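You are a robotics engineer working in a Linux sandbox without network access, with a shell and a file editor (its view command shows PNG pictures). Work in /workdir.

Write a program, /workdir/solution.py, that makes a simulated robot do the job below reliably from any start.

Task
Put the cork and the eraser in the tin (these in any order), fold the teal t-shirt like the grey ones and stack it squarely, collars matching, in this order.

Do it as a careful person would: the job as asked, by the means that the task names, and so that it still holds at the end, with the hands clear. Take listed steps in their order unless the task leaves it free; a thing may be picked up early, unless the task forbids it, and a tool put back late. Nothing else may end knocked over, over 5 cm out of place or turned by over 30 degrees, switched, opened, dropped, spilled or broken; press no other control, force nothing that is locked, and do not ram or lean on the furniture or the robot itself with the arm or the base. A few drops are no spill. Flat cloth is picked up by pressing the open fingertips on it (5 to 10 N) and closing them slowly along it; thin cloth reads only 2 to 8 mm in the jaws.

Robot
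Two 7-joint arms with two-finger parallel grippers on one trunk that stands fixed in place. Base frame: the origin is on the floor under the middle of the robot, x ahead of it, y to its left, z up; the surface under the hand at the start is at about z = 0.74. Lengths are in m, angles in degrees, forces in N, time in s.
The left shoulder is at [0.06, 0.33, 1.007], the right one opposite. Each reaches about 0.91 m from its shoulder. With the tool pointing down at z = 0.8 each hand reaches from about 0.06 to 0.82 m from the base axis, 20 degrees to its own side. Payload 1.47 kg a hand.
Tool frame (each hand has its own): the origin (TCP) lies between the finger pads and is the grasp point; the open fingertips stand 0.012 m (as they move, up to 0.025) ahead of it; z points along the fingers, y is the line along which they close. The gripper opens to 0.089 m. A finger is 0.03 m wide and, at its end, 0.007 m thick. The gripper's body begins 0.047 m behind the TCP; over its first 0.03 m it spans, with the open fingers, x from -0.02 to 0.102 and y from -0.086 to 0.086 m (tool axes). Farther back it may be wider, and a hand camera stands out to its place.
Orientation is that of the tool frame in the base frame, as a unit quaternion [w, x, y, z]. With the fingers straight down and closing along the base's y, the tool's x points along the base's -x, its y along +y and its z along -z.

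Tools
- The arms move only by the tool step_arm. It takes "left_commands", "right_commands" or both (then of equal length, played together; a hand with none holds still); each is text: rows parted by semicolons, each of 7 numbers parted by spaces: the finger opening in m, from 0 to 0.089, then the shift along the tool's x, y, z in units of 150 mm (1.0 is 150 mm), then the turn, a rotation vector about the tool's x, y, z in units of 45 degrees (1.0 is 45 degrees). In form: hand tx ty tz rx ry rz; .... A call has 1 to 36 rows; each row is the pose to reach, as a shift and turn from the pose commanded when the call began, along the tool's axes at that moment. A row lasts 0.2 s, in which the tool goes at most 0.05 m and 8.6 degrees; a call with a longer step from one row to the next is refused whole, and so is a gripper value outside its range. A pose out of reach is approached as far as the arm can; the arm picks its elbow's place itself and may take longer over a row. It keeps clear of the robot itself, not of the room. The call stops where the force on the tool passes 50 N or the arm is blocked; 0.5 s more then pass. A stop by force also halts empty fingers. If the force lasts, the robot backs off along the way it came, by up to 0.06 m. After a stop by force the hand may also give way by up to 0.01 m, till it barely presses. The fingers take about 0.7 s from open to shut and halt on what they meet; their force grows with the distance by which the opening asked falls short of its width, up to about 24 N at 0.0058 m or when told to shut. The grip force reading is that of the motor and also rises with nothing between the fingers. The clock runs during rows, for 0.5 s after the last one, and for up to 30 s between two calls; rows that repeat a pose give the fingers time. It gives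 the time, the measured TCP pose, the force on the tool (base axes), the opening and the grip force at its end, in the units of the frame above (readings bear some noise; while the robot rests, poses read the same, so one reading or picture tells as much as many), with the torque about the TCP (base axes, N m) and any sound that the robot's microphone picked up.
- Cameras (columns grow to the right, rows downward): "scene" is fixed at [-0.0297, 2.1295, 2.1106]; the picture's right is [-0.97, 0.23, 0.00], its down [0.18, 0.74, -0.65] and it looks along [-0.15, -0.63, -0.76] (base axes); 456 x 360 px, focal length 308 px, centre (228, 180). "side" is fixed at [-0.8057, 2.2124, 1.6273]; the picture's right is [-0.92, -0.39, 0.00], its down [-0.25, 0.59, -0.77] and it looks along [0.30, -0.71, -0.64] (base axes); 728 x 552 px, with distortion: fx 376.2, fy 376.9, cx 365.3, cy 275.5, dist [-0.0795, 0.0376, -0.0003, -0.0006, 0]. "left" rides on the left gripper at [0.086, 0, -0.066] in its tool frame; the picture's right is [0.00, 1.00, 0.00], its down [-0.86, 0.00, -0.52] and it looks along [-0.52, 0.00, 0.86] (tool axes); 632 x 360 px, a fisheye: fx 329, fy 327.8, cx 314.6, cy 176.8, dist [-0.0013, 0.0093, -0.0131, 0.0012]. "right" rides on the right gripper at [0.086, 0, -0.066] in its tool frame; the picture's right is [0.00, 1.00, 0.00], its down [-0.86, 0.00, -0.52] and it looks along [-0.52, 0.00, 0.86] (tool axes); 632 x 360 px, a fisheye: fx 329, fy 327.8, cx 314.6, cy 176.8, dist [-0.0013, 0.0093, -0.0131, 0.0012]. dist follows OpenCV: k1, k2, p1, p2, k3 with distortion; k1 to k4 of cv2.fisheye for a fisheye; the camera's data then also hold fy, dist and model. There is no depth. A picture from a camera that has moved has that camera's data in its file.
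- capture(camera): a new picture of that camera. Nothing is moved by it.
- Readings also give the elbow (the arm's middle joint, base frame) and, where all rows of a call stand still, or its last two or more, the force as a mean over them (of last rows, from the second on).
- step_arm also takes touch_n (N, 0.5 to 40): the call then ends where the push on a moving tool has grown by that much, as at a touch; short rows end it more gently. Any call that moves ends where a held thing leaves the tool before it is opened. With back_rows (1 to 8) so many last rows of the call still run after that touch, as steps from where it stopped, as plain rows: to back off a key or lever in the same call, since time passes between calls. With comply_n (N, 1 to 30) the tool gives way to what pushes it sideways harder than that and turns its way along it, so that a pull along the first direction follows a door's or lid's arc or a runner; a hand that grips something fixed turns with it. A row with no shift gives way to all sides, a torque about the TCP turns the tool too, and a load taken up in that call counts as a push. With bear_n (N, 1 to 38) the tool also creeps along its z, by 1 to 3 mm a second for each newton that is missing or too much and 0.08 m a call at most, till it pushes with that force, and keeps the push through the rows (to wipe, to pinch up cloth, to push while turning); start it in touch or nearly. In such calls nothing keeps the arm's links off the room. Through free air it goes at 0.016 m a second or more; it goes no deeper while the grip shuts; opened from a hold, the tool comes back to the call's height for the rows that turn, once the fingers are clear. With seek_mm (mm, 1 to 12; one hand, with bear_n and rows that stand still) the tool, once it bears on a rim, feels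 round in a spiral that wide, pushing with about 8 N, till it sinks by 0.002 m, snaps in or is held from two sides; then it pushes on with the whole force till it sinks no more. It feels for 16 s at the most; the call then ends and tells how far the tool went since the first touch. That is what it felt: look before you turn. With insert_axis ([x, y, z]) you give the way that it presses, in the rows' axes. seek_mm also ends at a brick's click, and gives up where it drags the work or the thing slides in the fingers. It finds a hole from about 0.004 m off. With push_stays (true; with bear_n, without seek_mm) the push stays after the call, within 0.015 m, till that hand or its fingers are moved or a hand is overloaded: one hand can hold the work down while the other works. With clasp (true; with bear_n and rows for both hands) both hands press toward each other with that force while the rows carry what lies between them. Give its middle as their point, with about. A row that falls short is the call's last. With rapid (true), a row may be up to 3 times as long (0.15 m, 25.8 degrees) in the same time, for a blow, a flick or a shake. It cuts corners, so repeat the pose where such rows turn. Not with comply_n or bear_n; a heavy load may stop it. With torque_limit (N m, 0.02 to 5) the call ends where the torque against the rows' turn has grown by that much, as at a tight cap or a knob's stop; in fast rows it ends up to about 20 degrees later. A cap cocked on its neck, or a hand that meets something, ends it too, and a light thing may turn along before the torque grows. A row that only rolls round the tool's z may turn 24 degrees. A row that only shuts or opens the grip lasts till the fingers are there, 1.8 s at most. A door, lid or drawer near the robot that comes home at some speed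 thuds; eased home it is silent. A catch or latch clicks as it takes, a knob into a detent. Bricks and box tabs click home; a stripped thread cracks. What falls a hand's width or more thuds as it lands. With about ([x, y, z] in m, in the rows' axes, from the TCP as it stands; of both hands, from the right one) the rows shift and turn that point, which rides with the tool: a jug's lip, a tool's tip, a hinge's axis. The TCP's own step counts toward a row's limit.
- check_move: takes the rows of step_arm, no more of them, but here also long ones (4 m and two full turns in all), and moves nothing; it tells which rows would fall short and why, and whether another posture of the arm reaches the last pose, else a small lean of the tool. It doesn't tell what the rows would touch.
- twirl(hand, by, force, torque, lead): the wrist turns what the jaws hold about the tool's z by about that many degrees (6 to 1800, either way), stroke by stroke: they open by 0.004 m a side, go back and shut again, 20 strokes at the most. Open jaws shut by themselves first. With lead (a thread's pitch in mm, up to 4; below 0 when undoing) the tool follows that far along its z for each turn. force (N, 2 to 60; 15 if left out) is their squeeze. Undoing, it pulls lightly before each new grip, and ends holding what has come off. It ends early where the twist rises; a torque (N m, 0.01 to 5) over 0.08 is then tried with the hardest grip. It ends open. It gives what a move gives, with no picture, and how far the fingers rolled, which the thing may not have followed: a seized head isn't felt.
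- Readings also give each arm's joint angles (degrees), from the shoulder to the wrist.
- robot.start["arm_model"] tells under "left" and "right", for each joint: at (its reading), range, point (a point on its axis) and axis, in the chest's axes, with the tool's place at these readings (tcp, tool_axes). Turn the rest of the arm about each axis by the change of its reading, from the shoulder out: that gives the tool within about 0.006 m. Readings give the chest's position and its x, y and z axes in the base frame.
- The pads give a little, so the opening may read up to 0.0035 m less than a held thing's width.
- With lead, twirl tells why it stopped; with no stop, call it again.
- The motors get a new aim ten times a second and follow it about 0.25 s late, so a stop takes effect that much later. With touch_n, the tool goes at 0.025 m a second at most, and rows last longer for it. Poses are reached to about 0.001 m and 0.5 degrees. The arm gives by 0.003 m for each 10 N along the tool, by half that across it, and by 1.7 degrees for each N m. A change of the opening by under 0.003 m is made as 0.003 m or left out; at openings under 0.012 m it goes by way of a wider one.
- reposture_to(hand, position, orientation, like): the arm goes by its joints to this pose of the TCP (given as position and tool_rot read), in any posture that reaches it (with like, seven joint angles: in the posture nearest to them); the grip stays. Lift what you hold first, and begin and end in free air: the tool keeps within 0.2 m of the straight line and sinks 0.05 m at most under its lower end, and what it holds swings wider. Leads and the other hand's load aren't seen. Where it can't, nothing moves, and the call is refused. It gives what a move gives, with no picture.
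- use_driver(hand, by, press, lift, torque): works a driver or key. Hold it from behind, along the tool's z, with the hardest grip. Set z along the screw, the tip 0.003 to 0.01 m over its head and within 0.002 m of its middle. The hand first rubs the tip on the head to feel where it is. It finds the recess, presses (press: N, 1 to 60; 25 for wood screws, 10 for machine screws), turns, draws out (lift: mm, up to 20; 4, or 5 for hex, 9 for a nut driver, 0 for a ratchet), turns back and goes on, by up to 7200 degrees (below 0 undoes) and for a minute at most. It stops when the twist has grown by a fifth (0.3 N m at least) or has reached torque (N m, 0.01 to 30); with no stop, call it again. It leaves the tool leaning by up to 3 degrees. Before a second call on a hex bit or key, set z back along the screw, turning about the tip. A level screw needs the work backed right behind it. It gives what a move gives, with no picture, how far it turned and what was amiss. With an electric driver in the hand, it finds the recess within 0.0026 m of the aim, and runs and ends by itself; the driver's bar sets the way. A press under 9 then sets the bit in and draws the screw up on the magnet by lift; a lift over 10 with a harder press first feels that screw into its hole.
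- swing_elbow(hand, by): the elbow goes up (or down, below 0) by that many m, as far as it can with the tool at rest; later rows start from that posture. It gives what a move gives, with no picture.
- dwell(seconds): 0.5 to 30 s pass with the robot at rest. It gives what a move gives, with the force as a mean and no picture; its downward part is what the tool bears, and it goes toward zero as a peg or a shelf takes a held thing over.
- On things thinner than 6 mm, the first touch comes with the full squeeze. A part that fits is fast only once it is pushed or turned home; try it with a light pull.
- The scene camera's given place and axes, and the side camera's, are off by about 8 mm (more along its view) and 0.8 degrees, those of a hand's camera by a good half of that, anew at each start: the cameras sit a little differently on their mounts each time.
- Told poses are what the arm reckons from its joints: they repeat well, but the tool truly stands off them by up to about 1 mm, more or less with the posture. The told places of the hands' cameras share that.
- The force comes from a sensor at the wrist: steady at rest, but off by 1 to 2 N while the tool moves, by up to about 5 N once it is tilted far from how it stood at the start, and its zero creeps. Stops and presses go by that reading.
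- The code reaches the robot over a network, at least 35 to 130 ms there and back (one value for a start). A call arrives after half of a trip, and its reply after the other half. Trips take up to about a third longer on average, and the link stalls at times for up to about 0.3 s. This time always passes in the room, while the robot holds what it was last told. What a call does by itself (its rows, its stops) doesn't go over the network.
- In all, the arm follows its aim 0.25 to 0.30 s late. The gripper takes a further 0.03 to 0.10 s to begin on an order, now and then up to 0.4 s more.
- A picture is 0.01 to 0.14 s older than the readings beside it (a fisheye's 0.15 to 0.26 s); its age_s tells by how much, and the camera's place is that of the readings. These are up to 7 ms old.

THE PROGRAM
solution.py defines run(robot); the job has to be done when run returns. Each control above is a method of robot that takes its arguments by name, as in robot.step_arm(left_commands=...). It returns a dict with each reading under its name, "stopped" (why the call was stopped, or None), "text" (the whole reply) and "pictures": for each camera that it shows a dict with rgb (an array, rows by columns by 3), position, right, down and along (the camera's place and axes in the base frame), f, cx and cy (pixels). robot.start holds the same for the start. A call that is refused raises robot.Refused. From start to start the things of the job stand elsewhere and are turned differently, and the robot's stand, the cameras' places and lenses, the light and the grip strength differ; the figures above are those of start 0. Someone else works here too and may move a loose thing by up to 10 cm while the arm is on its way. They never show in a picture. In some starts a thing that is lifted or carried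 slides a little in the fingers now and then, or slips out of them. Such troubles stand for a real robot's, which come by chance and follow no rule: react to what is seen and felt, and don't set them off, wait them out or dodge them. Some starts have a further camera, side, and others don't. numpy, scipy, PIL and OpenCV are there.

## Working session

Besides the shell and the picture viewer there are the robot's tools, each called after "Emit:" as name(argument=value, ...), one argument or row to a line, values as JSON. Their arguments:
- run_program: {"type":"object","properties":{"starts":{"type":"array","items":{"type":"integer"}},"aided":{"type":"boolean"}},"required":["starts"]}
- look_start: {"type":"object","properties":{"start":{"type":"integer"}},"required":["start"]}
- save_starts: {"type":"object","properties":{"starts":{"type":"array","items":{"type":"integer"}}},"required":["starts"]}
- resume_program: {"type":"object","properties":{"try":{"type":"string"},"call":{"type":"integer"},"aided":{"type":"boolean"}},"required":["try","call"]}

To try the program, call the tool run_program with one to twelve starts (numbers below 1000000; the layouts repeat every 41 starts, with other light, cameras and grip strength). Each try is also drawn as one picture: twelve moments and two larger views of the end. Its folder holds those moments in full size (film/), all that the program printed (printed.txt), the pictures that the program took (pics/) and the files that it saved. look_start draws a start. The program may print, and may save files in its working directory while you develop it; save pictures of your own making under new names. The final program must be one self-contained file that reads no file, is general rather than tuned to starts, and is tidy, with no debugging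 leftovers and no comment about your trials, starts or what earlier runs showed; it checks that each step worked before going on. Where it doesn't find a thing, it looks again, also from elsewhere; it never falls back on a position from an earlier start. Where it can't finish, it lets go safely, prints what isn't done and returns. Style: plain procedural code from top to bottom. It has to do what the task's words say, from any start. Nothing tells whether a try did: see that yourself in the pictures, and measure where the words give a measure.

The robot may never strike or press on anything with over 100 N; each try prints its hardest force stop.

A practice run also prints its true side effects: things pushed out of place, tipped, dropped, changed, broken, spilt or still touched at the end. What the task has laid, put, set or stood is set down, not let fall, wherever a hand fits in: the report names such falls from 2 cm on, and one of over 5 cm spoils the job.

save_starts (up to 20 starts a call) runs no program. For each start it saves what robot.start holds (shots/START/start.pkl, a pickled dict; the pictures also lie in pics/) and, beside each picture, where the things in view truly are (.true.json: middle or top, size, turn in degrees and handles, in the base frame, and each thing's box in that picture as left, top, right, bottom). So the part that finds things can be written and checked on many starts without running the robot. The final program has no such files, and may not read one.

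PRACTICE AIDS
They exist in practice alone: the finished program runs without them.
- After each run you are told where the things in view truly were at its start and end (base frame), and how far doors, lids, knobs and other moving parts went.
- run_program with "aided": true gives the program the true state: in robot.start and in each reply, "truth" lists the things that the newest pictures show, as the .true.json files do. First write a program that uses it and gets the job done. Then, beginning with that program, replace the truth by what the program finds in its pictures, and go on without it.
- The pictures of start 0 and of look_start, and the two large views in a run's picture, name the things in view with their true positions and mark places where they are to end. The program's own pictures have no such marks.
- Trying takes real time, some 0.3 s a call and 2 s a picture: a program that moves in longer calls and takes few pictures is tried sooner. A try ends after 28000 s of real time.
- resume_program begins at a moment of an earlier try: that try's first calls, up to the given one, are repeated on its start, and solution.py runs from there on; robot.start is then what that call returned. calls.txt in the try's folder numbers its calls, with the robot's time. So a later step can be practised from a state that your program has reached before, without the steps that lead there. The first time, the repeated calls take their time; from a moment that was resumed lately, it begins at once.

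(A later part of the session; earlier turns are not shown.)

```bash
cd /workdir; sed -n 380,700p solution.py
```

```text
    radius = np.hypot(x, y) + 1e-12
    angle = np.minimum(np.arctan2(radius, z), 1.3)
    scale = angle * bend(view, angle) / radius
    return np.stack([view["cx"] + view["f"] * scale * x, view["cy"] + view["fy"] * scale * y], -1)


def on_level(view, pixels, height):
    """Where the pixels' rays meet the level at this height over the table."""
    a, b = (pixels[..., 0] - view["cx"]) / view["f"], (pixels[..., 1] - view["cy"]) / view["fy"]
    angle = radius = np.hypot(a, b) + 1e-12
    for _ in range(5):
        angle = radius / bend(view, angle)
    ray = np.stack([a * np.sin(angle) / radius, b * np.sin(angle) / radius, np.cos(angle)], -1) @ view["axes"].T
    return view["eye"] + ray * ((TABLE + height - view["eye"][2]) / np.minimum(ray[..., 2], -0.05))[..., None]


def sample(image, pixels):
    return map_coordinates(image, [pixels[..., 1], pixels[..., 0]], order=1)


def developed(picture):
    """The picture with its tone, the log of its colours; what the dark fingers hide is NaN."""
    colours = cv2.GaussianBlur(picture["rgb"].astype(np.float32), (0, 0), 0.7)
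    light = colours.max(2)
    dark = cv2.morphologyEx((light < 0.42 * np.median(light)).astype(np.uint8), cv2.MORPH_OPEN, np.ones((11, 11), np.uint8))
    tone = np.log(colours + 8)
    tone[cv2.dilate(dark, np.ones((9, 9), np.uint8)) > 0] = np.nan
    clear = cv2.erode(1 - dark, np.ones((15, 15), np.uint8), borderValue=0).astype(float)
    return dict(picture, colours=colours, tone=tone, clear=clear)


def snap(robot, hand):
    picture = robot.capture(camera=hand)["pictures"][hand]
    return mounted(developed(picture), arm[hand]["fix"])


def look(robot, xy, yaw=-180, height=0.4, slant=0):
    """A view of the place from above by the right hand's camera."""
    for slant in range(slant, 50, 8):
        axes = down(yaw, 31 + slant)
        eye = above(xy + flat(yaw)[:, 0] * height * np.tan(np.radians(slant)), height)
        ways = {"right": [(eye - axes @ CAMERA, axes, OPEN)]}
        if postures("right", ways["right"]):
            break
    rest(robot, "left")
    get_ready(robot, ways)
    if arm["right"]["asked"] < OPEN:
        move(robot, {"right": [here("right", opening=OPEN)]})
    return snap(robot, "right")


def plan_view(view, height, middle, yaw, reach, cell):
    """The view's grey tone laid on a level, rows running along yaw, and the place of each cell."""
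    steps = np.arange(-round(reach / cell), round(reach / cell) + 1) * cell
    xy = middle + np.stack(np.meshgrid(steps, steps, indexing="ij"), -1) @ flat(yaw).T
    pixels = project(view, np.dstack([xy, np.full(xy.shape[:2], TABLE + height)])).astype(np.float32)
    return cv2.remap(view["tone"].mean(2), pixels[..., 0], pixels[..., 1], cv2.INTER_LINEAR, borderValue=np.nan), xy


def finger_ends(pictures):
    """The pixels of the open fingers' ends, which are dark in all pictures."""
    light = np.max([picture["rgb"].max(2) for picture in pictures], 0).astype(np.float32)
    ends = []
    for left in (110, 400):
        window = cv2.resize(light[200:300, left:left + 120], None, fx=4, fy=4)
        _, labels, stats, _ = cv2.connectedComponentsWithStats((window < 0.45 * np.median(window[:60])).astype(np.uint8))
        if len(stats) < 2:
            return None
        finger = labels == 1 + stats[1:, cv2.CC_STAT_AREA].argmax()
        top = np.argmax(finger[:-24].sum(1) > 48)
        across = np.flatnonzero(finger[top + 24])
        if not 75 < len(across) < 125:
            return None
        ends.append([left + across.mean() / 4 - 0.375, 199.5 + top / 4])
    return np.array(ends)


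def teal_edge(view):
    """The clearly seen pixels of the teal shirt's edge, and each pixel's distance inside that edge."""
    teal = cv2.resize(view["colours"][..., 1] - view["colours"][..., 0], None, fx=3, fy=3) > 1
    contours = cv2.findContours(teal.astype(np.uint8), cv2.RETR_EXTERNAL, cv2.CHAIN_APPROX_NONE)[0]
    inside = np.zeros(teal.shape, np.uint8)
    edge = np.zeros((0, 2))
    if contours:
        contour = max(contours, key=cv2.contourArea)
        cv2.drawContours(inside, [contour], 0, 1, -1)
        edge = (contour[::4, 0] - 1) / 3
    depth = np.subtract(*(np.minimum(cv2.distanceTransform(part, cv2.DIST_L2, 0), 900) for part in (inside, 1 - inside)))
    depth = cv2.resize(depth - 0.5 * np.sign(depth), view["clear"].shape[::-1], interpolation=cv2.INTER_AREA) / 3
    return edge[sample(view["clear"], edge) > 0.99], depth


def calibrate(pictures, place, axes):
    """The camera's error on its mount: the fingers have to show where they are, and the shirt alike in all pictures.

    place and axes are the tool's for the first picture.
    """
    edges = [teal_edge(picture) for picture in pictures]
    ends = finger_ends(pictures)
    fingers = place + np.array([[0.0132, -0.0495, 0.012], [0.0132, 0.0495, 0.012]]) @ axes.T
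    pairs = [(i, j) for i in range(len(pictures)) for j in range(len(pictures)) if i != j]
    spread = np.repeat([0.004, 0.007] + [0.0005, 0.0015] * len(pictures), 3)

    def landings(x):
        views = [mounted(picture, x[:6] + own) for picture, own in zip(pictures, x[6:].reshape(-1, 6))]
        return [project(views[j], on_level(views[i], edges[i][0], 0.0025)) for i, j in pairs]

    def misfit(x, used):
        parts = [0.4 * np.arcsinh(sample(edges[j][1], pixels[keep])) for (_, j), pixels, keep in zip(pairs, landings(x), used)]
        if ends is not None:
            parts.append((project(mounted(pictures[0], x[:6]), fingers) - ends).ravel() / 0.7)
        return np.concatenate(parts + [x / spread])

    x = np.zeros(len(spread))
    for reach in (25, 3):
        used = [(sample(pictures[j]["clear"], pixels) > 0.99) & (np.abs(sample(edges[j][1], pixels)) < reach)
                for (_, j), pixels in zip(pairs, landings(x))]
        x = least_squares(misfit, x, x_scale=spread, args=(used,)).x
    return x[:6]


# ---------------------------------------------------------------- finding things

def hues(view):
    """How red and how yellow each pixel is."""
    return view["tone"][..., :2] - view["tone"][..., 1:]


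def mat_hue(views):
    """The hue of the mat, from a band round the shirt."""
    bands = [hues(view)[np.abs(teal_edge(view)[1] + 14) < 8] for view in views]
    return np.nanmedian(np.concatenate(bands), axis=0)


def spot(views, name, near=None):
    """The middle and the long way of the cork or the eraser: close to near, or else on the mat. None if it is not seen."""
    best = None
    for view in views:
        red, yellow = np.moveaxis(np.nan_to_num(hues(view) - room["mat"], nan=-1), -1, 0)
        if name == "cork":
            tint, height = np.where(red > -0.03, yellow / 0.37, 0), 0.018
        else:
            tint, height = np.where((red > 0.06) & (yellow < 0), (red - yellow) / 0.45, 0), 0.009
        mask = cv2.morphologyEx((tint > 0.55).astype(np.uint8), cv2.MORPH_OPEN, np.ones((5, 5), np.uint8))
        like_mat = ((np.abs(red) < 0.07) & (np.abs(yellow) < 0.12)).astype(float)
        for contour in cv2.findContours(mask, cv2.RETR_EXTERNAL, cv2.CHAIN_APPROX_NONE)[0]:
            pixels = contour[:, 0].astype(float)
            rim = on_level(view, pixels, height)[:, :2].astype(np.float32)
            middle, size, angle = cv2.minAreaRect(rim)
            strong = np.median(sample(tint, (pixels + pixels.mean(0)) / 2)) > 0.7
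            if not (strong and 0.015 < min(size) < 0.042 and max(size) < 0.075 and cv2.contourArea(rim) > 3.5e-4):
                continue
            ring = project(view, above(middle, 0) + [rot("z", a)[:, 0] * 0.04 for a in range(0, 360, 15)])
            rank = sample(like_mat, ring).mean() - 6 * max(abs(middle[1] - room["middle"][1]) - 0.37, 0)
            if near is not None:
                rank += max(1.5 - np.linalg.norm(middle - near) / 0.11, 0)
            if rank > (best["rank"] if best else 0.35):
                best = {"middle": np.array(middle), "yaw": angle + 90 * (size[1] > size[0]), "rank": rank}
    return best


def find_tin(view, near, reach):
    """The middle and the long way of the tin, by the four straight edges of its rim. None if it is not seen."""
    cell, (a, b), best = 0.003, (27, 16), None
    for yaw in range(0, 180, 4):
        grey, xy = plan_view(view, 0.02, near, yaw, reach + 0.09, cell)
        along, across = (slope / np.hypot(slope, 0.08) for slope in np.nan_to_num(np.gradient(grey)))
        ends = cv2.dilate(np.abs(cv2.blur(along, (int(1.6 * b), 1))), np.ones((3, 1), np.uint8))
        sides = cv2.dilate(np.abs(cv2.blur(across, (1, int(1.6 * a)))), np.ones((1, 3), np.uint8))
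        score = (ends[:-2 * a, b:-b] * ends[2 * a:, b:-b] * sides[a:-a, :-2 * b] * sides[a:-a, 2 * b:]) ** 0.25
        i, j = np.unravel_index(score.argmax(), score.shape)
        if score[i, j] > (best["score"] if best else 0.6):
            best = {"middle": xy[i + a, j + b], "yaw": yaw, "score": score[i, j]}
    return best


def folded_outline(length, width):
    """Points round a folded t-shirt and round its collar, and at each the way to the darker side."""
    half = [(-0.5, 0), (-0.5, -0.38), (-0.43, -0.48), (0.39, -0.5), (0.44, -0.33), (0.28, -0.27), (0.2, -0.17), (0.16, -0.06)]
    corners = np.array(half + [(u, -v) for u, v in half[::-1]]) * [length, width]
    points, ways = [], []
    for i, (a, b) in enumerate(zip(corners[:-1], corners[1:])):
        side = np.linalg.norm(b - a)
        count = int(side / (0.0015 if 4 <= i <= 10 else 0.003))
        points += list(np.linspace(a, b, count, endpoint=False))
        ways += [np.array([b[1] - a[1], a[0] - b[0]]) / side] * count
    return np.array(points), np.array(ways)


def find_pile(views, near, reach, size):
    """The top shirt of the pile: its middle, the way to its collar, its size and its height. None if it is not seen.

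    size is a first guess; the height takes two views.
    """
    points, ways = folded_outline(*size)
    cell = 0.003
    border = int(size[0] / 2 / cell) + 3
    kernel = np.zeros((2 * border + 1, 2 * border + 1, 2), np.float32)
    np.add.at(kernel, tuple((np.round(points / cell).astype(int) + border).T), -ways)
    guesses = []
    for yaw in range(-180, 180, 5):
        score = 0
        for view in views:
            grey, xy = plan_view(view, 0.035, near, yaw, reach + 0.12, cell)
            slopes = np.nan_to_num(np.gradient(grey))
            slopes /= np.sqrt((slopes ** 2).sum(0) + 0.012 ** 2)
            score = score + cv2.filter2D(slopes[0], -1, kernel[..., 0]) + cv2.filter2D(slopes[1], -1, kernel[..., 1])
        guesses.append((score.max(), *xy[np.unravel_index(score.argmax(), score.shape)], yaw))
    greys = [view["tone"].mean(2) for view in views]
    unit = np.array([0.004, 0.004, 2, 0.005, 0.03, 0.03])

    def misfit(x, start):
        px, py, yaw, height, *scale = start + x * unit
        rims = [np.pad((points * scale + off * ways) @ flat(yaw).T, ((0, 0), (0, 1))) + above((px, py), height)
                for off in (-0.0025, 0.0025)]
        match = 0
        for view, grey in zip(views, greys):
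            light, dark = (sample(grey, project(view, rim)) for rim in rims)
            match += np.tanh(np.nan_to_num(light - dark) / 0.1).mean()
        return 0.002 * (x[3:] ** 2).sum() - match / len(views)

    best, options = None, {"initial_simplex": np.vstack([np.zeros(6), np.eye(6)]), "xatol": 0.03}
    for _, *guess in sorted(guesses)[-5:]:
        start = np.array([*guess, 0.035, 1, 1])
        fit = minimize(misfit, np.zeros(6), (start,), "Nelder-Mead", options=options)
        if -fit.fun > (best["score"] if best else 0.45):
            px, py, yaw, height, *scale = start + fit.x * unit
            best = {"middle": np.array([px, py]), "yaw": wrap(yaw), "height": height,
                    "size": np.multiply(scale, size), "score": -fit.fun}
    return best


def find_wall(views, pile):
    """The y of the wall: just behind the table's long edge beyond the pile, else just behind the pile."""
    corner = pile["middle"][1] - np.abs(flat(pile["yaw"])[1]) @ pile["size"] / 2
    edge = 0
    for view in views:
        grey, xy = plan_view(view, 0, np.array([pile["middle"][0] + 0.1, corner]), 0, 0.22, 0.002)
        edge = edge + np.median(np.abs(np.nan_to_num(np.gradient(grey, axis=1))), axis=0) / len(views)
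    edge[(xy[0, :, 1] > corner - 0.01) | (xy[0, :, 1] < corner - 0.13)] = 0
    return xy[0, edge.argmax(), 1] - 0.012 if edge.max() > 0.008 else corner - 0.02


def cloth_outline(views, height):
    return np.concatenate([on_level(view, teal_edge(view)[0], height)[:, :2] for view in views])


def cloth_in(views, height, yaw=0.0, straight=0.5, guides=(-1, 1)):
    """The shirt as it lies, in a frame from the middle of its rear end along roughly yaw. None unless both ends are seen.

    straight is the part of its length, from the rear, whose sides are straight; guides are the sides that set the yaw.
    """
    rim = cloth_outline(views, height)
    if len(rim) < 200:
        return None
    for _ in range(3):
        u, v = (rim @ flat(yaw)).T
        rear, front = np.percentile(u, [2, 99.5])
        body = (u > rear + 0.03) & (u < rear + straight * (front - rear))
        middle = np.percentile(v[body], [5, 95]).mean() if body.any() else 0
        sides = {sign: body & (sign * (v - middle) > 0.04) for sign in (-1, 1)}
        if min(side.sum() for side in sides.values()) < 15:
            return None
        right, left = (np.median(v[side]) for side in sides.values())
        origin = flat(yaw) @ [np.median(u[u < rear + 0.01]), (left + right) / 2]
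        yaw += np.mean([heading([1, np.polyfit(u[sides[sign]], v[sides[sign]], 1)[0]]) for sign in guides])
    own = (rim - origin) @ flat(yaw)
    length, ends = np.percentile(own[:, 0], 99.5), own[np.abs(own[:, 1]) < 0.04, 0]
    if not ((ends < 0.3 * length).any() and (ends > 0.7 * length).any()):
        return None
    return {"origin": origin, "yaw": yaw, "length": length, "half": (left - right) / 2, "rim": own, "height": height}


def at(cloth, u, v):
    """The place u along the cloth and v to the left of its middle line."""
    return cloth["origin"] + flat(cloth["yaw"]) @ [u, v]


def middle_of(cloth):
    return at(cloth, cloth["length"] / 2, 0)


def side_of(cloth, sign, u, reach=0.015):
    """How far out the cloth's edge lies on that side, around u."""
    rim = cloth["rim"]
    near = sign * rim[np.abs(rim[:, 0] - u) < reach, 1]
    return np.percentile(near[near > 0], 90) if (near > 0).any() else cloth["half"]


def end_of(cloth, v, reach=0.015):
    """How far the cloth's front end lies along it, around v."""
    rim = cloth["rim"]
    near = rim[(np.abs(rim[:, 1] - v) < reach) & (rim[:, 0] > 0.6 * cloth["length"]), 0]
    return np.percentile(near, 90) if len(near) else cloth["length"]


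def tip_of(cloth, sign):
    """The outermost point on that side."""
    return cloth["rim"][np.argsort(-sign * cloth["rim"][:, 1])[:3]].mean(0)


def still_there(view, cloth):
    """Whether the view shows the cloth's edge where it was measured."""
    seen = (cloth_outline([view], cloth["height"]) - cloth["origin"]) @ flat(cloth["yaw"])
    seen = seen[np.linalg.norm(at(cloth, 0, 0) + seen @ flat(cloth["yaw"]).T - view["eye"][:2], axis=1) < 0.2]
    gaps = np.linalg.norm(seen[:, None] - cloth["rim"], axis=2).min(1)
    return len(seen) > 20 and np.median(gaps) < 0.008

# ---------------------------------------------------------------- looking round

def survey(robot):
    """Calibrate the hands' cameras, find the pile and the wall, and give the views taken."""
    first = {hand: developed(robot.start["pictures"][hand]) for hand in HANDS}
    place, axes = arm["right"]["place"], arm["right"]["axes"]
    arm["left"]["fix"] = calibrate([first["left"]], arm["left"]["place"], arm["left"]["axes"])
    arm["right"]["fix"] = calibrate([first["right"]], place, axes)
    centres, radii = balls("right", arm["right"]["joints"][None])
    room["wall"] = (centres[0, :, 1] - radii).min()
    rest(robot, "left")

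    views = [first["right"], look(robot, np.array([0.47, 0.22]), -90, 0.42, 8), look(robot, np.array([0.51, 0.03]), -180, 0.45)]
```

```bash
cd /workdir; sed -n 700,1075p solution.py
```

```text
    views = [first["right"], look(robot, np.array([0.47, 0.22]), -90, 0.42, 8), look(robot, np.array([0.51, 0.03]), -180, 0.45)]
    rim = cloth_outline(views[1:], 0)
    if len(rim) < 300:
        raise Stuck("the teal t-shirt is not in sight")
    room["middle"] = np.percentile(rim, [1, 99], axis=0).mean(0)
    views.append(look(robot, room["middle"] + [0.02, -0.37], -270, 0.42, 8))
    arm["right"]["fix"] = calibrate(views, place, axes)
    views = [mounted(view, arm["right"]["fix"]) for view in views]
    room["mat"] = mat_hue(views)

    room["shirt"] = cloth_in(views[1:], 0.0025) or measure(robot, room["middle"], 0.44, 0.0025)
    beside, size = room["middle"] + [-0.04, -0.42], np.array([0.495 * room["shirt"]["length"], 1.1 * room["shirt"]["half"]])
    rough = find_pile(views[-1:], beside, 0.2, size)
    views += locate_pile(robot, rough["middle"], rough["size"]) if rough else locate_pile(robot, beside, size)
    room["wall"] = find_wall(views[-3:], room["pile"])
    beyond = room["middle"] + [0.15, -0.35]
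    room["tin"] = find_tin(views[-1], beyond, 0.25) or find_tin(views[-3], beyond, 0.25)
    return views


def locate_pile(robot, near, size):
    """Look for the pile around near, measure it from two places above it, and give the two views."""
    for shift in ((0, 0), (0, 0), (0.12, 0.04), (-0.08, 0.04)):
        views = [look(robot, near + shift + [along, 0], -270, 0.34, 8) for along in (-0.03, 0.07)]
        pile = find_pile(views, near, 0.18, size)
        if pile:
            seen_whole = np.abs(pile["middle"] - near - shift).max() < 0.05
            near = pile["middle"]
            if seen_whole:
                room["pile"] = pile
                return views
    raise Stuck("the pile of grey shirts is not in sight")


def locate_tin(robot):
    """Find the tin from above, and give the view."""
    near = room["tin"]["middle"] if room["tin"] else room["middle"] + [0.2, -0.35]
    looks = (((0, 0.01), -180, 0.3), ((-0.04, 0.04), -270, 0.42), ((0, 0.2), -180, 0.42), ((-0.2, 0.1), -270, 0.42))
    for shift, yaw, height in looks:
        view = look(robot, near + shift, yaw, height, 8)
        room["tin"] = find_tin(view, near + shift, 0.2)
        if room["tin"]:
            return view
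    raise Stuck("the tin is not in sight")


def search(robot, name, near):
    """Look for the cork or the eraser, first where it was and then all round the shirt."""
    round_shirt = [((-0.14, -0.2), -270), ((-0.14, 0.22), -90), ((-0.12, -0.2), -120),
                   ((-0.08, 0), -180), ((0.12, -0.28), -180), ((0.12, 0.15), -180)]
    places = [] if near is None else [(near, -180), (near, -90)]
    for xy, yaw in places + [(room["middle"] + shift, yaw) for shift, yaw in round_shirt]:
        thing = spot([look(robot, np.maximum(xy, [0.3, room["wall"] + 0.2]), yaw, 0.38)], name, near)
        if thing:
            return thing
    raise Stuck(f"the {name} is not in sight")


# ---------------------------------------------------------------- the cork and the eraser

def grips_for(hand, name, thing, goal):
    """Ways to take the thing and to set it down at goal, with the same lean so that it lands as it stood; the handiest first.

    The hand leans toward its shoulder to reach far, and is turned about and leans away from it to reach near.
    """
    def lean(xy, yaw):
        return leaning(hand, above(xy, 0.05), down(yaw), down(yaw)[:, 1])[1]

    def outward(xy):
        return heading(shoulder(hand) - above(xy, 0))

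    xy, pile = thing["middle"], room["pile"]["middle"]
    if name == "cork":
        choices = [(outward(xy) + turn, 0.06, abs(turn) / 10) for turn in (0, -35, 35, -70, 70)]
    else:
        choices = [(outward(xy) + wrap(thing["yaw"] + turn - outward(xy), 180), opening, cost)
                   for turn, opening, cost in ((0, 0.055, 0), (90, 0.07, 20))]
    past_pile = [min(goal[0], pile[0] + 0.17), max(goal[1], pile[1] + 0.17, min(xy[1], pile[1] + 0.3))]
    grips = []
    for yaw, opening, cost in choices:
        for about, turn in itertools.product((0, 180), (0, -30, 30)):
            pitch = max(lean(xy, yaw), lean(goal, outward(goal) + turn), about / 12)
            take, put = down(yaw + about, pitch), down(outward(goal) + turn, pitch)
            height = (0.007 if name == "cork" else 0.005) + 0.015 * np.sin(np.radians(pitch))
            way = [pose(above(xy, 0.11), take, opening), pose(above(xy, height), take, 0.03)[:2] + (opening,)]
            way += [pose(above(point, height + 0.042), axes, 0) for point, axes in ((xy, take), (past_pile, put), (goal, put))]
            if pitch < 34:
                grips.append({"hand": hand, "goal": goal, "way": way, "height": height, "opening": opening,
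                              "cost": pitch + cost + (about + abs(turn)) / 8})
    return sorted(grips, key=lambda grip: grip["cost"])


def best_grip(robot, name, thing, goal):
    """The grip that brings the thing to goal; what is awkward for the right hand, the left one sets beside the shirt for it."""
    handover = room["middle"] + [-0.1, 0.215 * np.sign(thing["middle"][1] - room["middle"][1])]
    rated = []
    for hand, other, place in (("right", "left", goal), ("left", "right", handover)):
        if hand == "right" or np.linalg.norm(thing["middle"] - handover) > 0.04:
            rest(robot, other)
            for grip in grips_for(hand, name, thing, place):
                rated.append((plan({hand: grip["way"]})[0], grip))
                if rated[-1][0] < 0.05:
                    return grip
    if not rated:
        raise Stuck(f"the {name} is out of reach")
    return min(rated, key=lambda option: option[0])[1]


def set_down(robot, hand, xy, height):
    """Lower the held thing till it stands, and let go. False, still holding it, if it meets something higher up."""
    axes = arm[hand]["axes"]
    if move(robot, {hand: [pose(above(xy, height + 0.008), axes, 0)]}, step=0.004, touch_n=3):
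        move(robot, {hand: [pose(above(xy, height - 0.008), axes, 0)]}, step=0.002, touch_n=2.5)
    if tips_of(hand)[2] > TABLE + height + 0.013 and arm[hand]["width"] > 0.012:
        move(robot, {hand: [here(hand, 0.02 * UP)]})
        return False
    move(robot, {hand: [here(hand, opening=arm[hand]["width"] + 0.014)]}, wait=1)
    move(robot, {hand: [here(hand, 0.03 * UP)]}, step=0.015)
    return True


def carry(robot, name, thing, goal):
    """One try at bringing the thing to goal. Gives the place to look for it afterwards."""
    for _ in range(4):
        grip, xy = best_grip(robot, name, thing, goal), thing["middle"]
        hand = grip["hand"]
        get_ready(robot, {hand: grip["way"]})
        move(robot, {hand: grip["way"][:1]}, wait=2)
        thing = spot([snap(robot, hand)], name, xy)
        if thing is None:
            return xy
        if np.linalg.norm(thing["middle"] - xy) < 0.015:
            break
    else:
        return thing["middle"]

    taking, lifted = ((place + level(thing["middle"] - xy), axes, opening) for place, axes, opening in grip["way"][1:3])
    xy, way = thing["middle"], [lifted, *grip["way"][3:]]
    move(robot, {hand: [(taking[0] + 0.04 * UP, *taking[1:])]})
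    thing = spot([snap(robot, hand)], name, xy)
    if thing and np.linalg.norm(thing["middle"] - xy) > 0.012:
        return thing["middle"]
    if not move(robot, {hand: [taking]}, step=0.005, touch_n=4):
        return xy
    move(robot, {hand: [here(hand, opening=0)]})
    if arm[hand]["width"] < 0.012:
        move(robot, {hand: [here(hand, opening=grip["opening"])]})
        return xy

    if nears_wall(spaced({hand: way}), 0.02):
        way[0] = (way[0][0] + 0.07 * UP, *way[0][1:])
        get_ready(robot, {hand: way})
    move(robot, {hand: way}, step=0.03)
    if arm[hand]["width"] < 0.012:
        return tips_of(hand)[:2]
    floor = 0.004 if hand == "right" else 0
    if np.linalg.norm(tips_of(hand)[:2] - grip["goal"]) < 0.01:
        if set_down(robot, hand, grip["goal"], grip["height"] + floor):
            return grip["goal"]
        move(robot, {hand: way[1:2]}, step=0.03)
    move(robot, {hand: [lifted]}, step=0.03)
    if not set_down(robot, hand, xy, grip["height"] + 0.004):
        raise Stuck(f"there is no free place for the {name}")
    return xy


def in_tin(thing):
    offset = (thing["middle"] - room["tin"]["middle"]) @ flat(room["tin"]["yaw"])
    return abs(offset[0]) < 0.078 and abs(offset[1]) < 0.043


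def stow(robot, name, other, views, view):
    """Put the thing into the tin, at the end that the other one leaves free, and see that it lies there.

    views show the mat and view the tin; the newest view of the tin is given back.
    """
    thing = spot(views, name) or search(robot, name, None)
    for _ in range(8):
        middle, along = room["tin"]["middle"], flat(room["tin"]["yaw"])[:, 0]
        taken = spot([view], other, middle)
        side = -np.sign((taken["middle"] - middle) @ along) if taken and in_tin(taken) else -np.sign(along[1] + 1e-6)
        near = carry(robot, name, thing, middle + 0.034 * side * along)
        view = locate_tin(robot)
        thing = spot([view], name, near)
        if thing and in_tin(thing):
            return view
        thing = search(robot, name, near)
    raise Stuck(f"the {name} did not get into the tin")



# ---------------------------------------------------------------- handling cloth

def edge_grip(edge, way, camera, opening, dip=4, clear=0.004, splay=0):
    """A pinch of the cloth's edge: one finger stands clear of it on the mat, the other on the cloth.

    way points from the edge into the cloth and camera to the side for the hand's camera;
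    dip lowers the outer finger, and splay leans the hand to its camera's side.
    """
    yaw = heading(way) + (90 if flat(heading(way))[:, 1] @ camera < 0 else -90)
    grip = {"edge": edge, "way": way, "level": down(yaw, -splay), "opening": opening, "depth": opening - clear,
            "open at": edge + (opening / 2 - clear) * way, "shut at": edge + (opening - clear) * way}
    grip["axes"] = rolled(grip, -dip)
    return grip


def rolled(grip, angle):
    """The grip's axes with the fingers swung back toward the edge."""
    return Rotation.from_rotvec(np.cross(UP, level(grip["way"])) * angle, degrees=True).as_matrix() @ grip["level"]


def approach(grip, height):
    return pose(above(grip["open at"], height), grip["axes"], grip["opening"])


def hover(hand, grip):
    tips = above(grip["open at"], 0.1)
    return pose(tips, leaning(hand, tips, grip["axes"], SIDEWAYS)[0], grip["opening"])


def press(robot, hands, force):
    """Let the hands sink till they bear on what is under them. False if they do not."""
    for _ in range(4):
        play(robot, {hand: [here(hand)] * 6 for hand in hands}, bear_n=force)
        if all(arm[hand]["force"][2] > force - 1.6 for hand in hands):
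            return True
    return False


def pinch(robot, grips, thickness):
    """Press the open fingers on the cloth and close them, the inner one staying in its place. True if all hold cloth."""
    if not (move(robot, {hand: [approach(grip, thickness + 0.03)] for hand, grip in grips.items()}, wait=1)
            and move(robot, {hand: [approach(grip, thickness)] for hand, grip in grips.items()}, step=0.015, wait=1)):
        return False
    press(robot, grips, 6)
    closed = np.minimum(np.arange(1, 11) / 8, 1)
    play(robot, {hand: [here(hand, f * level(grip["way"]) * grip["opening"] / 2, (1 - f) * grip["opening"]) for f in closed]
                 for hand, grip in grips.items()}, bear_n=6)
    return all(holds(hand) for hand in grips)


def holds(hand):
    return arm[hand]["asked"] == 0 and arm[hand]["width"] > 0.0008


def unpinch(robot, grips):
    """Undo a pinch on the spot, the outer finger spreading the edge out again."""
    move(robot, {hand: [here(hand, 0.003 * UP - level(grip["way"]) * (grip["opening"] - arm[hand]["asked"]) / 2, grip["opening"])]
                 for hand, grip in grips.items()}, wait=2)
    move(robot, {hand: [here(hand, 0.008 * UP)] for hand in grips})
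    move(robot, {hand: [here(hand, -0.6 * grip["opening"] * level(grip["way"]))] for hand, grip in grips.items()}, step=0.012)
    rise(robot, grips)


def follow(robot, rows, undo):
    """Carry the cloth along the rows, the first being the present pose, and go on as long as one hand has it.

    If the arms are held up, or a hand loses the cloth within undo rows, it is laid back instead: then False.
    """
    last, done = len(next(iter(rows.values()))) - 1, 0
    for _ in range(4):
        if done == last or play(robot, {hand: r[done + 1:] for hand, r in rows.items()}) or not room["stop"]:
            break
        done = int(np.argmin(sum(np.linalg.norm([row[0] - arm[hand]["place"] for row in r], axis=1) for hand, r in rows.items())))
        held = [holds(hand) for hand in rows]
        if "left the tool" not in room["stop"] or (done < undo and not all(held)):
            play(robot, {hand: r[done::-1] for hand, r in rows.items()})
            return False
        if not any(held):
            break
    return True


def arch(start, end, first_axes, last_axes, count, style):
    """Poses that take pinched cloth over a crease: up and down like a roof, so that it neither drags nor pleats."""
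    span = np.linalg.norm((end - start)[:2])
    turn = Rotation.from_matrix(last_axes @ first_axes.T).as_rotvec()
    poses = []
    for f in np.arange(1, count + 1) / count:
        lift = ((1.1 * f * span) ** -8 + (style["fall"] * (1 - f) * span + 1e-6) ** -8 + style["ceiling"] ** -8) ** -0.125
        axes = Rotation.from_rotvec(turn * max(f - 0.3, 0) / 0.7).as_matrix() @ first_axes
        poses.append(pose(start + f * (end - start) + lift * UP, axes, 0))
    return poses


def release(robot, strokes):
    """Open the fingers and stroke the pinched edge out with them."""
    move(robot, {hand: [here(hand, opening=0.026)] for hand in strokes}, wait=2)
    move(robot, {hand: [here(hand, stroke + 0.002 * UP)] for hand, stroke in strokes.items()}, step=0.012)
    move(robot, {hand: [here(hand, 0.03 * UP)] for hand in strokes}, step=0.015)
    rise(robot, strokes)


def way_over(hand, grip, goal, style):
    """The fingertips' place and axes where a fold begins, after any tug, and where it ends."""
    way, tug = level(grip["way"]), style["tug"]
    start, end = above(grip["shut at"], 0.014 if tug else 0.003) - tug * way, goal - grip["depth"] * way
    for angle in (style["roll"], 0):
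        axes, lean = leaning(hand, end + STROKE * way, rolled(grip, angle), SIDEWAYS)
        if lean == 0:
            break
    return (start, leaning(hand, start, grip["axes"], SIDEWAYS)[0] if tug else grip["axes"]), (end, axes)


def fold_ways(grips, goals, style):
    """The hands' whole ways through a fold, to choose postures by."""
    ways = {}
    for hand, grip in grips.items():
        (start, first), (end, last) = way_over(hand, grip, goals[hand], style)
        far = end + STROKE * level(grip["way"])
        ways[hand] = [hover(hand, grip), approach(grip, 0), pose(start, first, 0), *arch(start, end, first, last, 8, style),
                      pose(far, last, 0), pose(far + 0.09 * UP, last, 0)]
    return ways


def lay_over(robot, cloth, grips, goals, style):
    """Pinch the edges and lay them over to their goals. It gives up if the cloth has moved or is not held."""
    for hand in set(HANDS) - set(grips):
        rest(robot, hand)
    get_ready(robot, fold_ways(grips, goals, style))
    if not still_there(snap(robot, max(grips)), cloth):
        return
    if not pinch(robot, grips, cloth["height"] + 0.005):
        return unpinch(robot, grips)
    keys = {hand: way_over(hand, grip, goals[hand], style) for hand, grip in grips.items()}
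    if style["tug"]:
        move(robot, {hand: [pose(*start, 0)] for hand, (start, _) in keys.items()}, step=0.008, turn=3)
    count = 10 + int(max(np.linalg.norm(end[0] - start[0]) for start, end in keys.values()) / 0.017)
    rows = {hand: [here(hand), *arch(tips_of(hand), end, arm[hand]["axes"], axes, count, style)]
            for hand, (_, (end, axes)) in keys.items()}
    if not (all(holds(hand) for hand in grips) and follow(robot, rows, 0.7 * count)):
        return unpinch(robot, grips)
    release(robot, {hand: STROKE * level(grip["way"]) for hand, grip in grips.items()})


def slide(robot, stops, height):
    """Press the open right hand on the cloth from this height and slide it; each stop is a place and the turn made by then."""
    path = stops[:1]
    for (start, before), (goal, after) in zip(stops, stops[1:]):
        count = int(abs(after - before) // 60) + int(np.linalg.norm(goal - start) > 0.002 or after != before)
        path += [(start + f * (goal - start), before + f * (after - before)) for f in np.arange(1, count + 1) / max(count, 1)]
    rest(robot, "left")
    options = []
    for yaw in (0, -90, -180, -270):
        way = [pose(above(xy, height), down(yaw + turn), 0.087) for xy, turn in path]
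        way.insert(0, (way[0][0] + 0.09 * UP, *way[0][1:]))
        options.append((plan({"right": way})[0] + 0.01 * (yaw % 180 > 0), way))
    way = min(options, key=lambda option: option[0])[1]
    get_ready(robot, {"right": way})
    move(robot, {"right": [(way[1][0] + 0.02 * UP, *way[1][1:])]}, wait=1)
    move(robot, {"right": way[1:2]}, step=0.01, wait=1)
    if press(robot, ["right"], 4):
        for place, axes, opening in way[2:]:
            move(robot, {"right": [(np.append(place[:2], arm["right"]["place"][2]), axes, opening)]}, step=0.008, turn=5, bear_n=4)
    move(robot, {"right": [here("right", 0.03 * UP)]}, step=0.015)


# ---------------------------------------------------------------- folding the shirt

def measure(robot, xy, lens, *shape):
    """Measure the shirt from right above it, looking from other places too if need be; shape is passed on to cloth_in."""
    for yaw, higher in ((-180, 0), (-180, 0), (-165, 0.04), (-195, 0.08)):
        view = look(robot, xy - [0.015, 0], yaw, min(lens + higher, 0.48))
        rim = cloth_outline([view], 0)
        middle = np.percentile(rim, [1, 99], axis=0).mean(0) if len(rim) else room["middle"]
        cloth = cloth_in([view], *shape)
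        if cloth and np.linalg.norm(middle - xy) < 0.05:
            return cloth
        xy = middle
    raise Stuck("the teal t-shirt does not lie as it should")


def measure_again(robot, shirt, guides):
    return measure(robot, middle_of(shirt), 0.44, 0.004, shirt["yaw"], 0.5, guides)
```

```bash
cd /workdir; sed -n 1075,1320p solution.py
```

```text
def fold_sleeve(robot, shirt):
    """Lay the right sleeve onto the back, so that it ends up under its side and cannot turn over later."""
    for _ in range(4):
        u, v = tip_of(shirt, -1)
        if -v < shirt["half"] + 0.04:
            return shirt
        along, left = flat(shirt["yaw"]).T
        goals = {"right": above(at(shirt, u - 0.005, -2 * (shirt["half"] + 0.012) - v), 0.017)}
        choices = [{"right": edge_grip(at(shirt, u - 0.005, v), left, camera, 0.034, clear=0)} for camera in (along, -along)]
        lay_over(robot, shirt, min(choices, key=lambda grips: plan(fold_ways(grips, goals, SIDE_FOLD))[0]), goals, SIDE_FOLD)
        shirt = measure_again(robot, shirt, (-1, 1))
    raise Stuck("the sleeve does not fold in")


def fold_side(robot, shirt, sign, keep):
    """Lay the left (sign 1) or right side over the back, so that the shirt keeps this width.

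    One hand takes the hem's corner, the other the sleeve's tip if it lies outside, else the side's upper part.
    """
    far, near = HANDS[::sign]
    for _ in range(4):
        crease = keep - shirt["half"]
        along, left = flat(shirt["yaw"]).T
        u, v = np.abs(tip_of(shirt, sign))
        spots = {near: (0.02, side_of(shirt, sign, 0.02), 0.004, 0)}
        if u > 0.55 * shirt["length"] and v > max(spots[near][1], crease) + 0.04:
            spots[far] = (u - 0.005, v, -0.002, -0.012)
        else:
            spots[far] = (0.75 * shirt["length"], side_of(shirt, sign, 0.75 * shirt["length"]), 0.003, 0.002)
        spots = {hand: place for hand, place in spots.items() if place[1] > crease + 0.022}
        if not spots:
            return shirt
        grips, goals = {}, {}
        for hand, (u, v, clear, further) in spots.items():
            opening, height = min(0.034, v - crease - 0.005), 0.03 if hand == far and sign < 0 else 0.017
            grips[hand] = edge_grip(at(shirt, u, sign * v), -sign * left, -along, opening, clear=clear)
            goals[hand] = above(at(shirt, u, sign * (2 * crease - v - further)), height)
        lay_over(robot, shirt, grips, goals, SIDE_FOLD)
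        shirt = measure_again(robot, shirt, (-sign,))
    raise Stuck("the t-shirt's side does not fold in")


def fold_collar(robot, strip):
    """Roll the collar's end over onto the hem, and give the bundle.

    The strip is slid into reach for the pinch, and drawn out again so that the hem is clear of the table's edge and of the trunk.
    """
    full, tug = strip["length"], END_FOLD["tug"]
    for _ in range(5):
        along, left = flat(strip["yaw"]).T
        collar = at(strip, strip["length"], 0)[0]
        if collar > 0.724:
            start = at(strip, 0.11, 0)
            strip["origin"] = at(strip, 0.719 - collar, 0)
            slide(robot, [(start, 0), (at(strip, 0.11, 0), 0)], 0.008)
        else:
            crease = strip["length"] - 0.525 * full
            middle = (side_of(strip, 1, full - 0.05) - side_of(strip, -1, full - 0.05)) / 2
            grips, goals = {}, {}
            for hand, sign in zip(HANDS, (1, -1)):
                u = end_of(strip, middle + sign * 0.068) - 0.002
                grips[hand] = edge_grip(at(strip, u, middle + sign * 0.068), -along, sign * left, 0.04, 3, 0.004, 8)
                goals[hand] = above(at(strip, 2 * crease - u + tug, sign * 0.068), 0.026)
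            lay_over(robot, strip, grips, goals, END_FOLD)
            cloth = measure(robot, at(strip, 0.1 + tug, 0), 0.36, 0.015, strip["yaw"] + 180, 0.8)
            if cloth["length"] < 0.6 * full:
                return cloth
        strip = measure_again(robot, strip, (-1, 1))
        if strip["length"] < full - 0.03:
            break
    raise Stuck("the t-shirt does not fold in half")


def fold(robot):
    width = room["pile"]["size"][1] - 0.001
    shirt = measure(robot, middle_of(room["shirt"]), 0.44, 0.0025, room["shirt"]["yaw"])
    room["hem"] = shirt["origin"][0]
    shirt = fold_side(robot, shirt, 1, shirt["half"] + width / 2)
    shirt = fold_sleeve(robot, shirt)
    shirt = fold_side(robot, shirt, -1, width)
    return fold_collar(robot, shirt)


# ---------------------------------------------------------------- stacking

def stage(robot, bundle):
    """Slide the bundle beside the pile, its collar pointing nearly the same way.

    The hand presses a little toward the collar, so that the top layer's free end does not swing out in the turn.
    """
    pile = room["pile"]
    goal, yaw = pile["middle"] + flat(pile["yaw"] - 13)[:, 1] * 0.34, pile["yaw"] - 25
    for _ in range(4):
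        start, turn = middle_of(bundle), wrap(yaw - bundle["yaw"])
        if np.linalg.norm(start - goal) < 0.03 and abs(turn) < 9:
            return bundle
        inward = np.maximum(start, [room["hem"] + 0.12, -1])
        stops = ((start, 0), (inward, 0), (goal, turn))
        slide(robot, [(xy + 0.02 * flat(bundle["yaw"] + turned)[:, 0], 1.04 * turned) for xy, turned in stops], 0.02)
        bundle = measure(robot, goal, 0.34, 0.015, yaw, 0.8)
    raise Stuck("the folded t-shirt does not slide to the pile")


def haul(bundle, grips, roll, stroke):
    """The hands' ways that lift the bundle over the pile's edge and draw it out on top.

    The left hand leans by roll to reach; the last two poses stroke the pinched edge out and leave it.
    """
    pile = room["pile"]
    turn = pile["yaw"] - bundle["yaw"]
    left = flat(pile["yaw"])[:, 1]
    top = pile["height"] + 0.009
    ways = {}
    for hand, angle, lead, out in (("left", roll, 0.006 + 0.001 * (roll - 44), stroke), ("right", 32, -0.005, 0.025)):
        grip = grips[hand]
        start, back = grip["shut at"], grip["way"]
        end = pile["middle"] + flat(turn) @ (start - middle_of(bundle)) + lead * left
        axes = rot("z", turn) @ rolled(grip, angle)
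        low = 0.014 + np.abs(axes[2, :2]) @ [0.015, 0.011] + max(angle - 45, 0) * 0.0007
        path = ((0.13, 0.09), (0.06, 0.09), (0.012, 0.05), (0, low), (-out, low + 0.008))
        way = [pose(above(start - 0.02 * back, 0.06), grip["axes"], 0),
               pose(above(start - 0.06 * back, top + 0.055), grip["level"], 0)]
        way += [pose(above(end + v * left, top + over), axes, 0) for v, over in path]
        ways[hand] = way + [(way[-1][0] + 0.03 * UP - 0.04 * axes[:, 2], axes, 0)]
    return ways


def best_haul(bundle):
    """The grips on the bundle's side, and the ways onto the pile, that suit the arms best."""
    along, left = flat(bundle["yaw"]).T
    options = []
    for roll, stroke in ((44, 0.02), (49, 0.02), (49, 0.008), (54, 0.008), (58, 0)):
        for splays in ((14, 12), (9, 17), (19, 9)):
            spots = zip(HANDS, (0.032, bundle["length"] - 0.048), (-along, along), splays)
            grips = {hand: edge_grip(at(bundle, u, -side_of(bundle, -1, u)), left, camera, 0.054, 8, 0.005, splay)
                     for hand, u, camera, splay in spots}
            ways = haul(bundle, grips, roll, stroke)
            ways = {hand: [approach(grips[hand], 0.1), approach(grips[hand], 0), *ways[hand]] for hand in HANDS}
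            fault = plan(ways)[0]
            if fault == 0:
                return grips, ways
            options.append((fault + 0.03 * len(options), grips, ways))
    return min(options, key=lambda option: option[0])[1:]


def smooth_edge(robot, ways):
    """Let go of the bundle on the pile, stroke its pinched edge out, pat it flat and leave it."""
    move(robot, {hand: [here(hand, 0.007 * UP, 0.03)] for hand in HANDS}, wait=3)
    stroked, clear = ({hand: way[i][:2] for hand, way in ways.items()} for i in (-2, -1))
    stroke = ((stroked, 0, 0.03, 0.01), (clear, 0, 0.03, 0.015))
    pat = ((stroked, 0.035, 0.02, 0.02), (stroked, -0.011, 0.02, 0.012), (clear, 0.03, 0.02, 0.015))
    for poses, lift, opening, step in stroke + pat:
        move(robot, {hand: [(place + lift * UP, axes, opening)] for hand, (place, axes) in poses.items()}, step=step)
    rise(robot, HANDS)
    move(robot, {"left": [(arm["left"]["place"] + [0, 0.15, 0.03], rot("z", 15) @ arm["left"]["axes"], 0.02)]})


def draw_on(robot, bundle):
    """Pinch the bundle's side with both hands and draw it onto the pile. False if it has not left the mat."""
    grips, ways = best_haul(bundle)
    get_ready(robot, ways)
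    if not still_there(snap(robot, "right"), bundle):
        return False
    if pinch(robot, grips, 0.018):
        move(robot, {hand: [here(hand, 0.015 * UP)] for hand in HANDS}, step=0.01)
        rows = spaced({hand: [here(hand), *way[2:-2]] for hand, way in ways.items()}, 0.022, 6)
        if all(holds(hand) for hand in HANDS) and follow(robot, rows, 5):
            smooth_edge(robot, ways)
            return True
    unpinch(robot, grips)
    return False


def lies_squarely(robot):
    """Whether the bundle lies on the pile with its size and its edges within 2.5 cm of the pile's."""
    pile = room["pile"]
    for shift in ((0, 0), (0.03, 0.05)):
        bundle = cloth_in([look(robot, pile["middle"] + shift, -270, 0.4, 4)], pile["height"] + 0.024, pile["yaw"], 0.8)
        if bundle:
            offset = np.abs((middle_of(bundle) - pile["middle"]) @ flat(pile["yaw"]))
            skew = np.radians(abs(wrap(bundle["yaw"] - pile["yaw"]))) * pile["size"][::-1] / 2
            misfit = np.abs([bundle["length"], 2 * bundle["half"]] - (pile["size"] + 0.01))
            return max(*(offset + skew + misfit / 2), *misfit) < 0.025
    return False


def stack(robot, bundle):
    locate_pile(robot, room["pile"]["middle"], room["pile"]["size"])
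    for _ in range(4):
        bundle = stage(robot, bundle)
        if draw_on(robot, bundle):
            break
        bundle = measure(robot, middle_of(bundle), 0.34, 0.015, bundle["yaw"], 0.8)
    else:
        raise Stuck("the folded t-shirt cannot be pinched")
    if not lies_squarely(robot):
        raise Stuck("the t-shirt does not lie squarely on the pile")


# ---------------------------------------------------------------- the job

def let_go(robot):
    """Set down what the hands still hold, and take them clear."""
    for hand in HANDS:
        if holds(hand):
            move(robot, {hand: [here(hand, (TABLE + 0.005 - tips_of(hand)[2]) * UP)]}, step=0.005, touch_n=3)
            move(robot, {hand: [here(hand, opening=arm[hand]["width"] + 0.025)]}, wait=2)
    rise(robot, HANDS, 0.16)
    for hand in HANDS:
        rest(robot, hand)


def begin(robot):
    room.clear()
    room["chest"] = np.array(robot.start["chest position"], float)
    for hand in HANDS:
        arm[hand] = {"model": robot.start["arm_model"][hand], "asked": OPEN}
    note(robot.start)


def run(robot):
    begin(robot)
    to_do = ["put the cork in the tin", "put the eraser in the tin", "fold the teal t-shirt", "stack it on the grey ones"]
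    try:
        views = survey(robot)
        view = stow(robot, "cork", "eraser", views, locate_tin(robot))
        to_do.pop(0)
        stow(robot, "eraser", "cork", views, view)
        to_do.pop(0)
        bundle = fold(robot)
        to_do.pop(0)
        stack(robot, bundle)
        to_do.pop(0)
    except Exception as why:
        print(f"Stopped: {why}. Not done: {'; '.join(to_do)}.")
    let_go(robot)
```

```bash
cd /workdir; ls runs | tail -30; ls runs/063_start414149 runs/063_start414149/pics | head -50; cat dev/expo.py
```

```text
057_start633761
058_start161955
058_start192675
058_start275090
058_start333717
058_start457569
058_start466170
058_start604671
058_start622484
058_start748543
058_start753195
058_start835092
058_start959888
059_start835092
060_start835092
061_start835092
062_start835092
063_start140591
063_start260019
063_start367623
063_start414149
063_start454268
063_start457971
063_start498493
063_start634547
063_start646220
063_start671344
063_start853529
063_start894086
064_start414149
runs/063_start414149:
calls.txt
film
film.png
log.txt
pics
printed.txt
solution.py
state_survey.pkl
v01.pkl
v02.pkl
v03.pkl
v04.pkl
v05.pkl
v06.pkl
v07.pkl
v08.pkl
v09.pkl
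v10.pkl
v11.pkl
v12.pkl

runs/063_start414149/pics:
000_left.json
000_left.png
000_right.json
000_right.png
000_scene.json
000_scene.png
000_side.json
000_side.png
004_right.json
004_right.png
006_right.json
006_right.png
009_right.json
009_right.png
011_right.json
011_right.png
014_right.json
014_right.png
017_right.json
017_right.png
019_right.json
019_right.png
022_right.json
022_right.png
024_right.json
024_right.png
027_right.json
import glob,cv2,numpy as np
T=[]
for cam in ('left','right'):
    m={}
    for f in glob.glob('/workdir/shots/*/pics/000_%s.png'%cam)+glob.glob('/workdir/runs/*/pics/000_%s.png'%cam):
        s=f.split('/')[-3].split('start')[-1]
        if s in m: continue
        i=cv2.imread(f); m[s]=(int(np.median(i[...,1])),round(float((i.max(2)>=250).mean()),2),s,f)
    m=sorted(m.values()); print(cam,len(m),[x[:3] for x in m[:4]],[x[:3] for x in m[-7:]])
    T.append(np.hstack([cv2.putText(cv2.resize(cv2.imread(x[3]),None,fx=0.6,fy=0.6),x[2],(4,16),0,0.6,(0,0,255),2) for x in m[:1]+m[-3:]]))
cv2.imwrite('/workdir/dev/m.jpg',np.vstack(T))
```

```bash
cd /workdir; python3 - <<'E'
import cv2,glob,numpy as np
fs=['000_left','000_right','004_right','006_right','009_right','011_right']
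I=[cv2.imread('runs/063_start414149/pics/%s.png'%f) for f in fs]
cv2.imwrite('dev/m.jpg',np.vstack([np.hstack(I[i:i+2]) for i in (0,2,4)]))
for f,i in zip(fs,I): print(f,np.median(i.reshape(-1,3),0),(i.min(2)>=250).mean())
E
python3 dev/expo.py >/dev/null; python3 - <<'E'
import cv2,glob,numpy as np
fs=['000_left','000_right','004_right','006_right','009_right','011_right']
I=[cv2.imread('/workdir/runs/063_start414149/pics/%s.png'%f) for f in fs]
cv2.imwrite('/workdir/dev/m2.jpg',np.vstack([np.hstack(I[i:i+2]) for i in (0,2,4)]))
E
```

```text
000_left [109. 124. 130.] 0.0
000_right [229. 253. 253.] 0.15964310829817158
004_right [207. 243. 248.] 0.23988220815752462
006_right [217. 250. 251.] 0.17804149085794654
009_right [233. 254. 254.] 0.34082278481012657
011_right [229. 254. 255.] 0.3552303094233474
```

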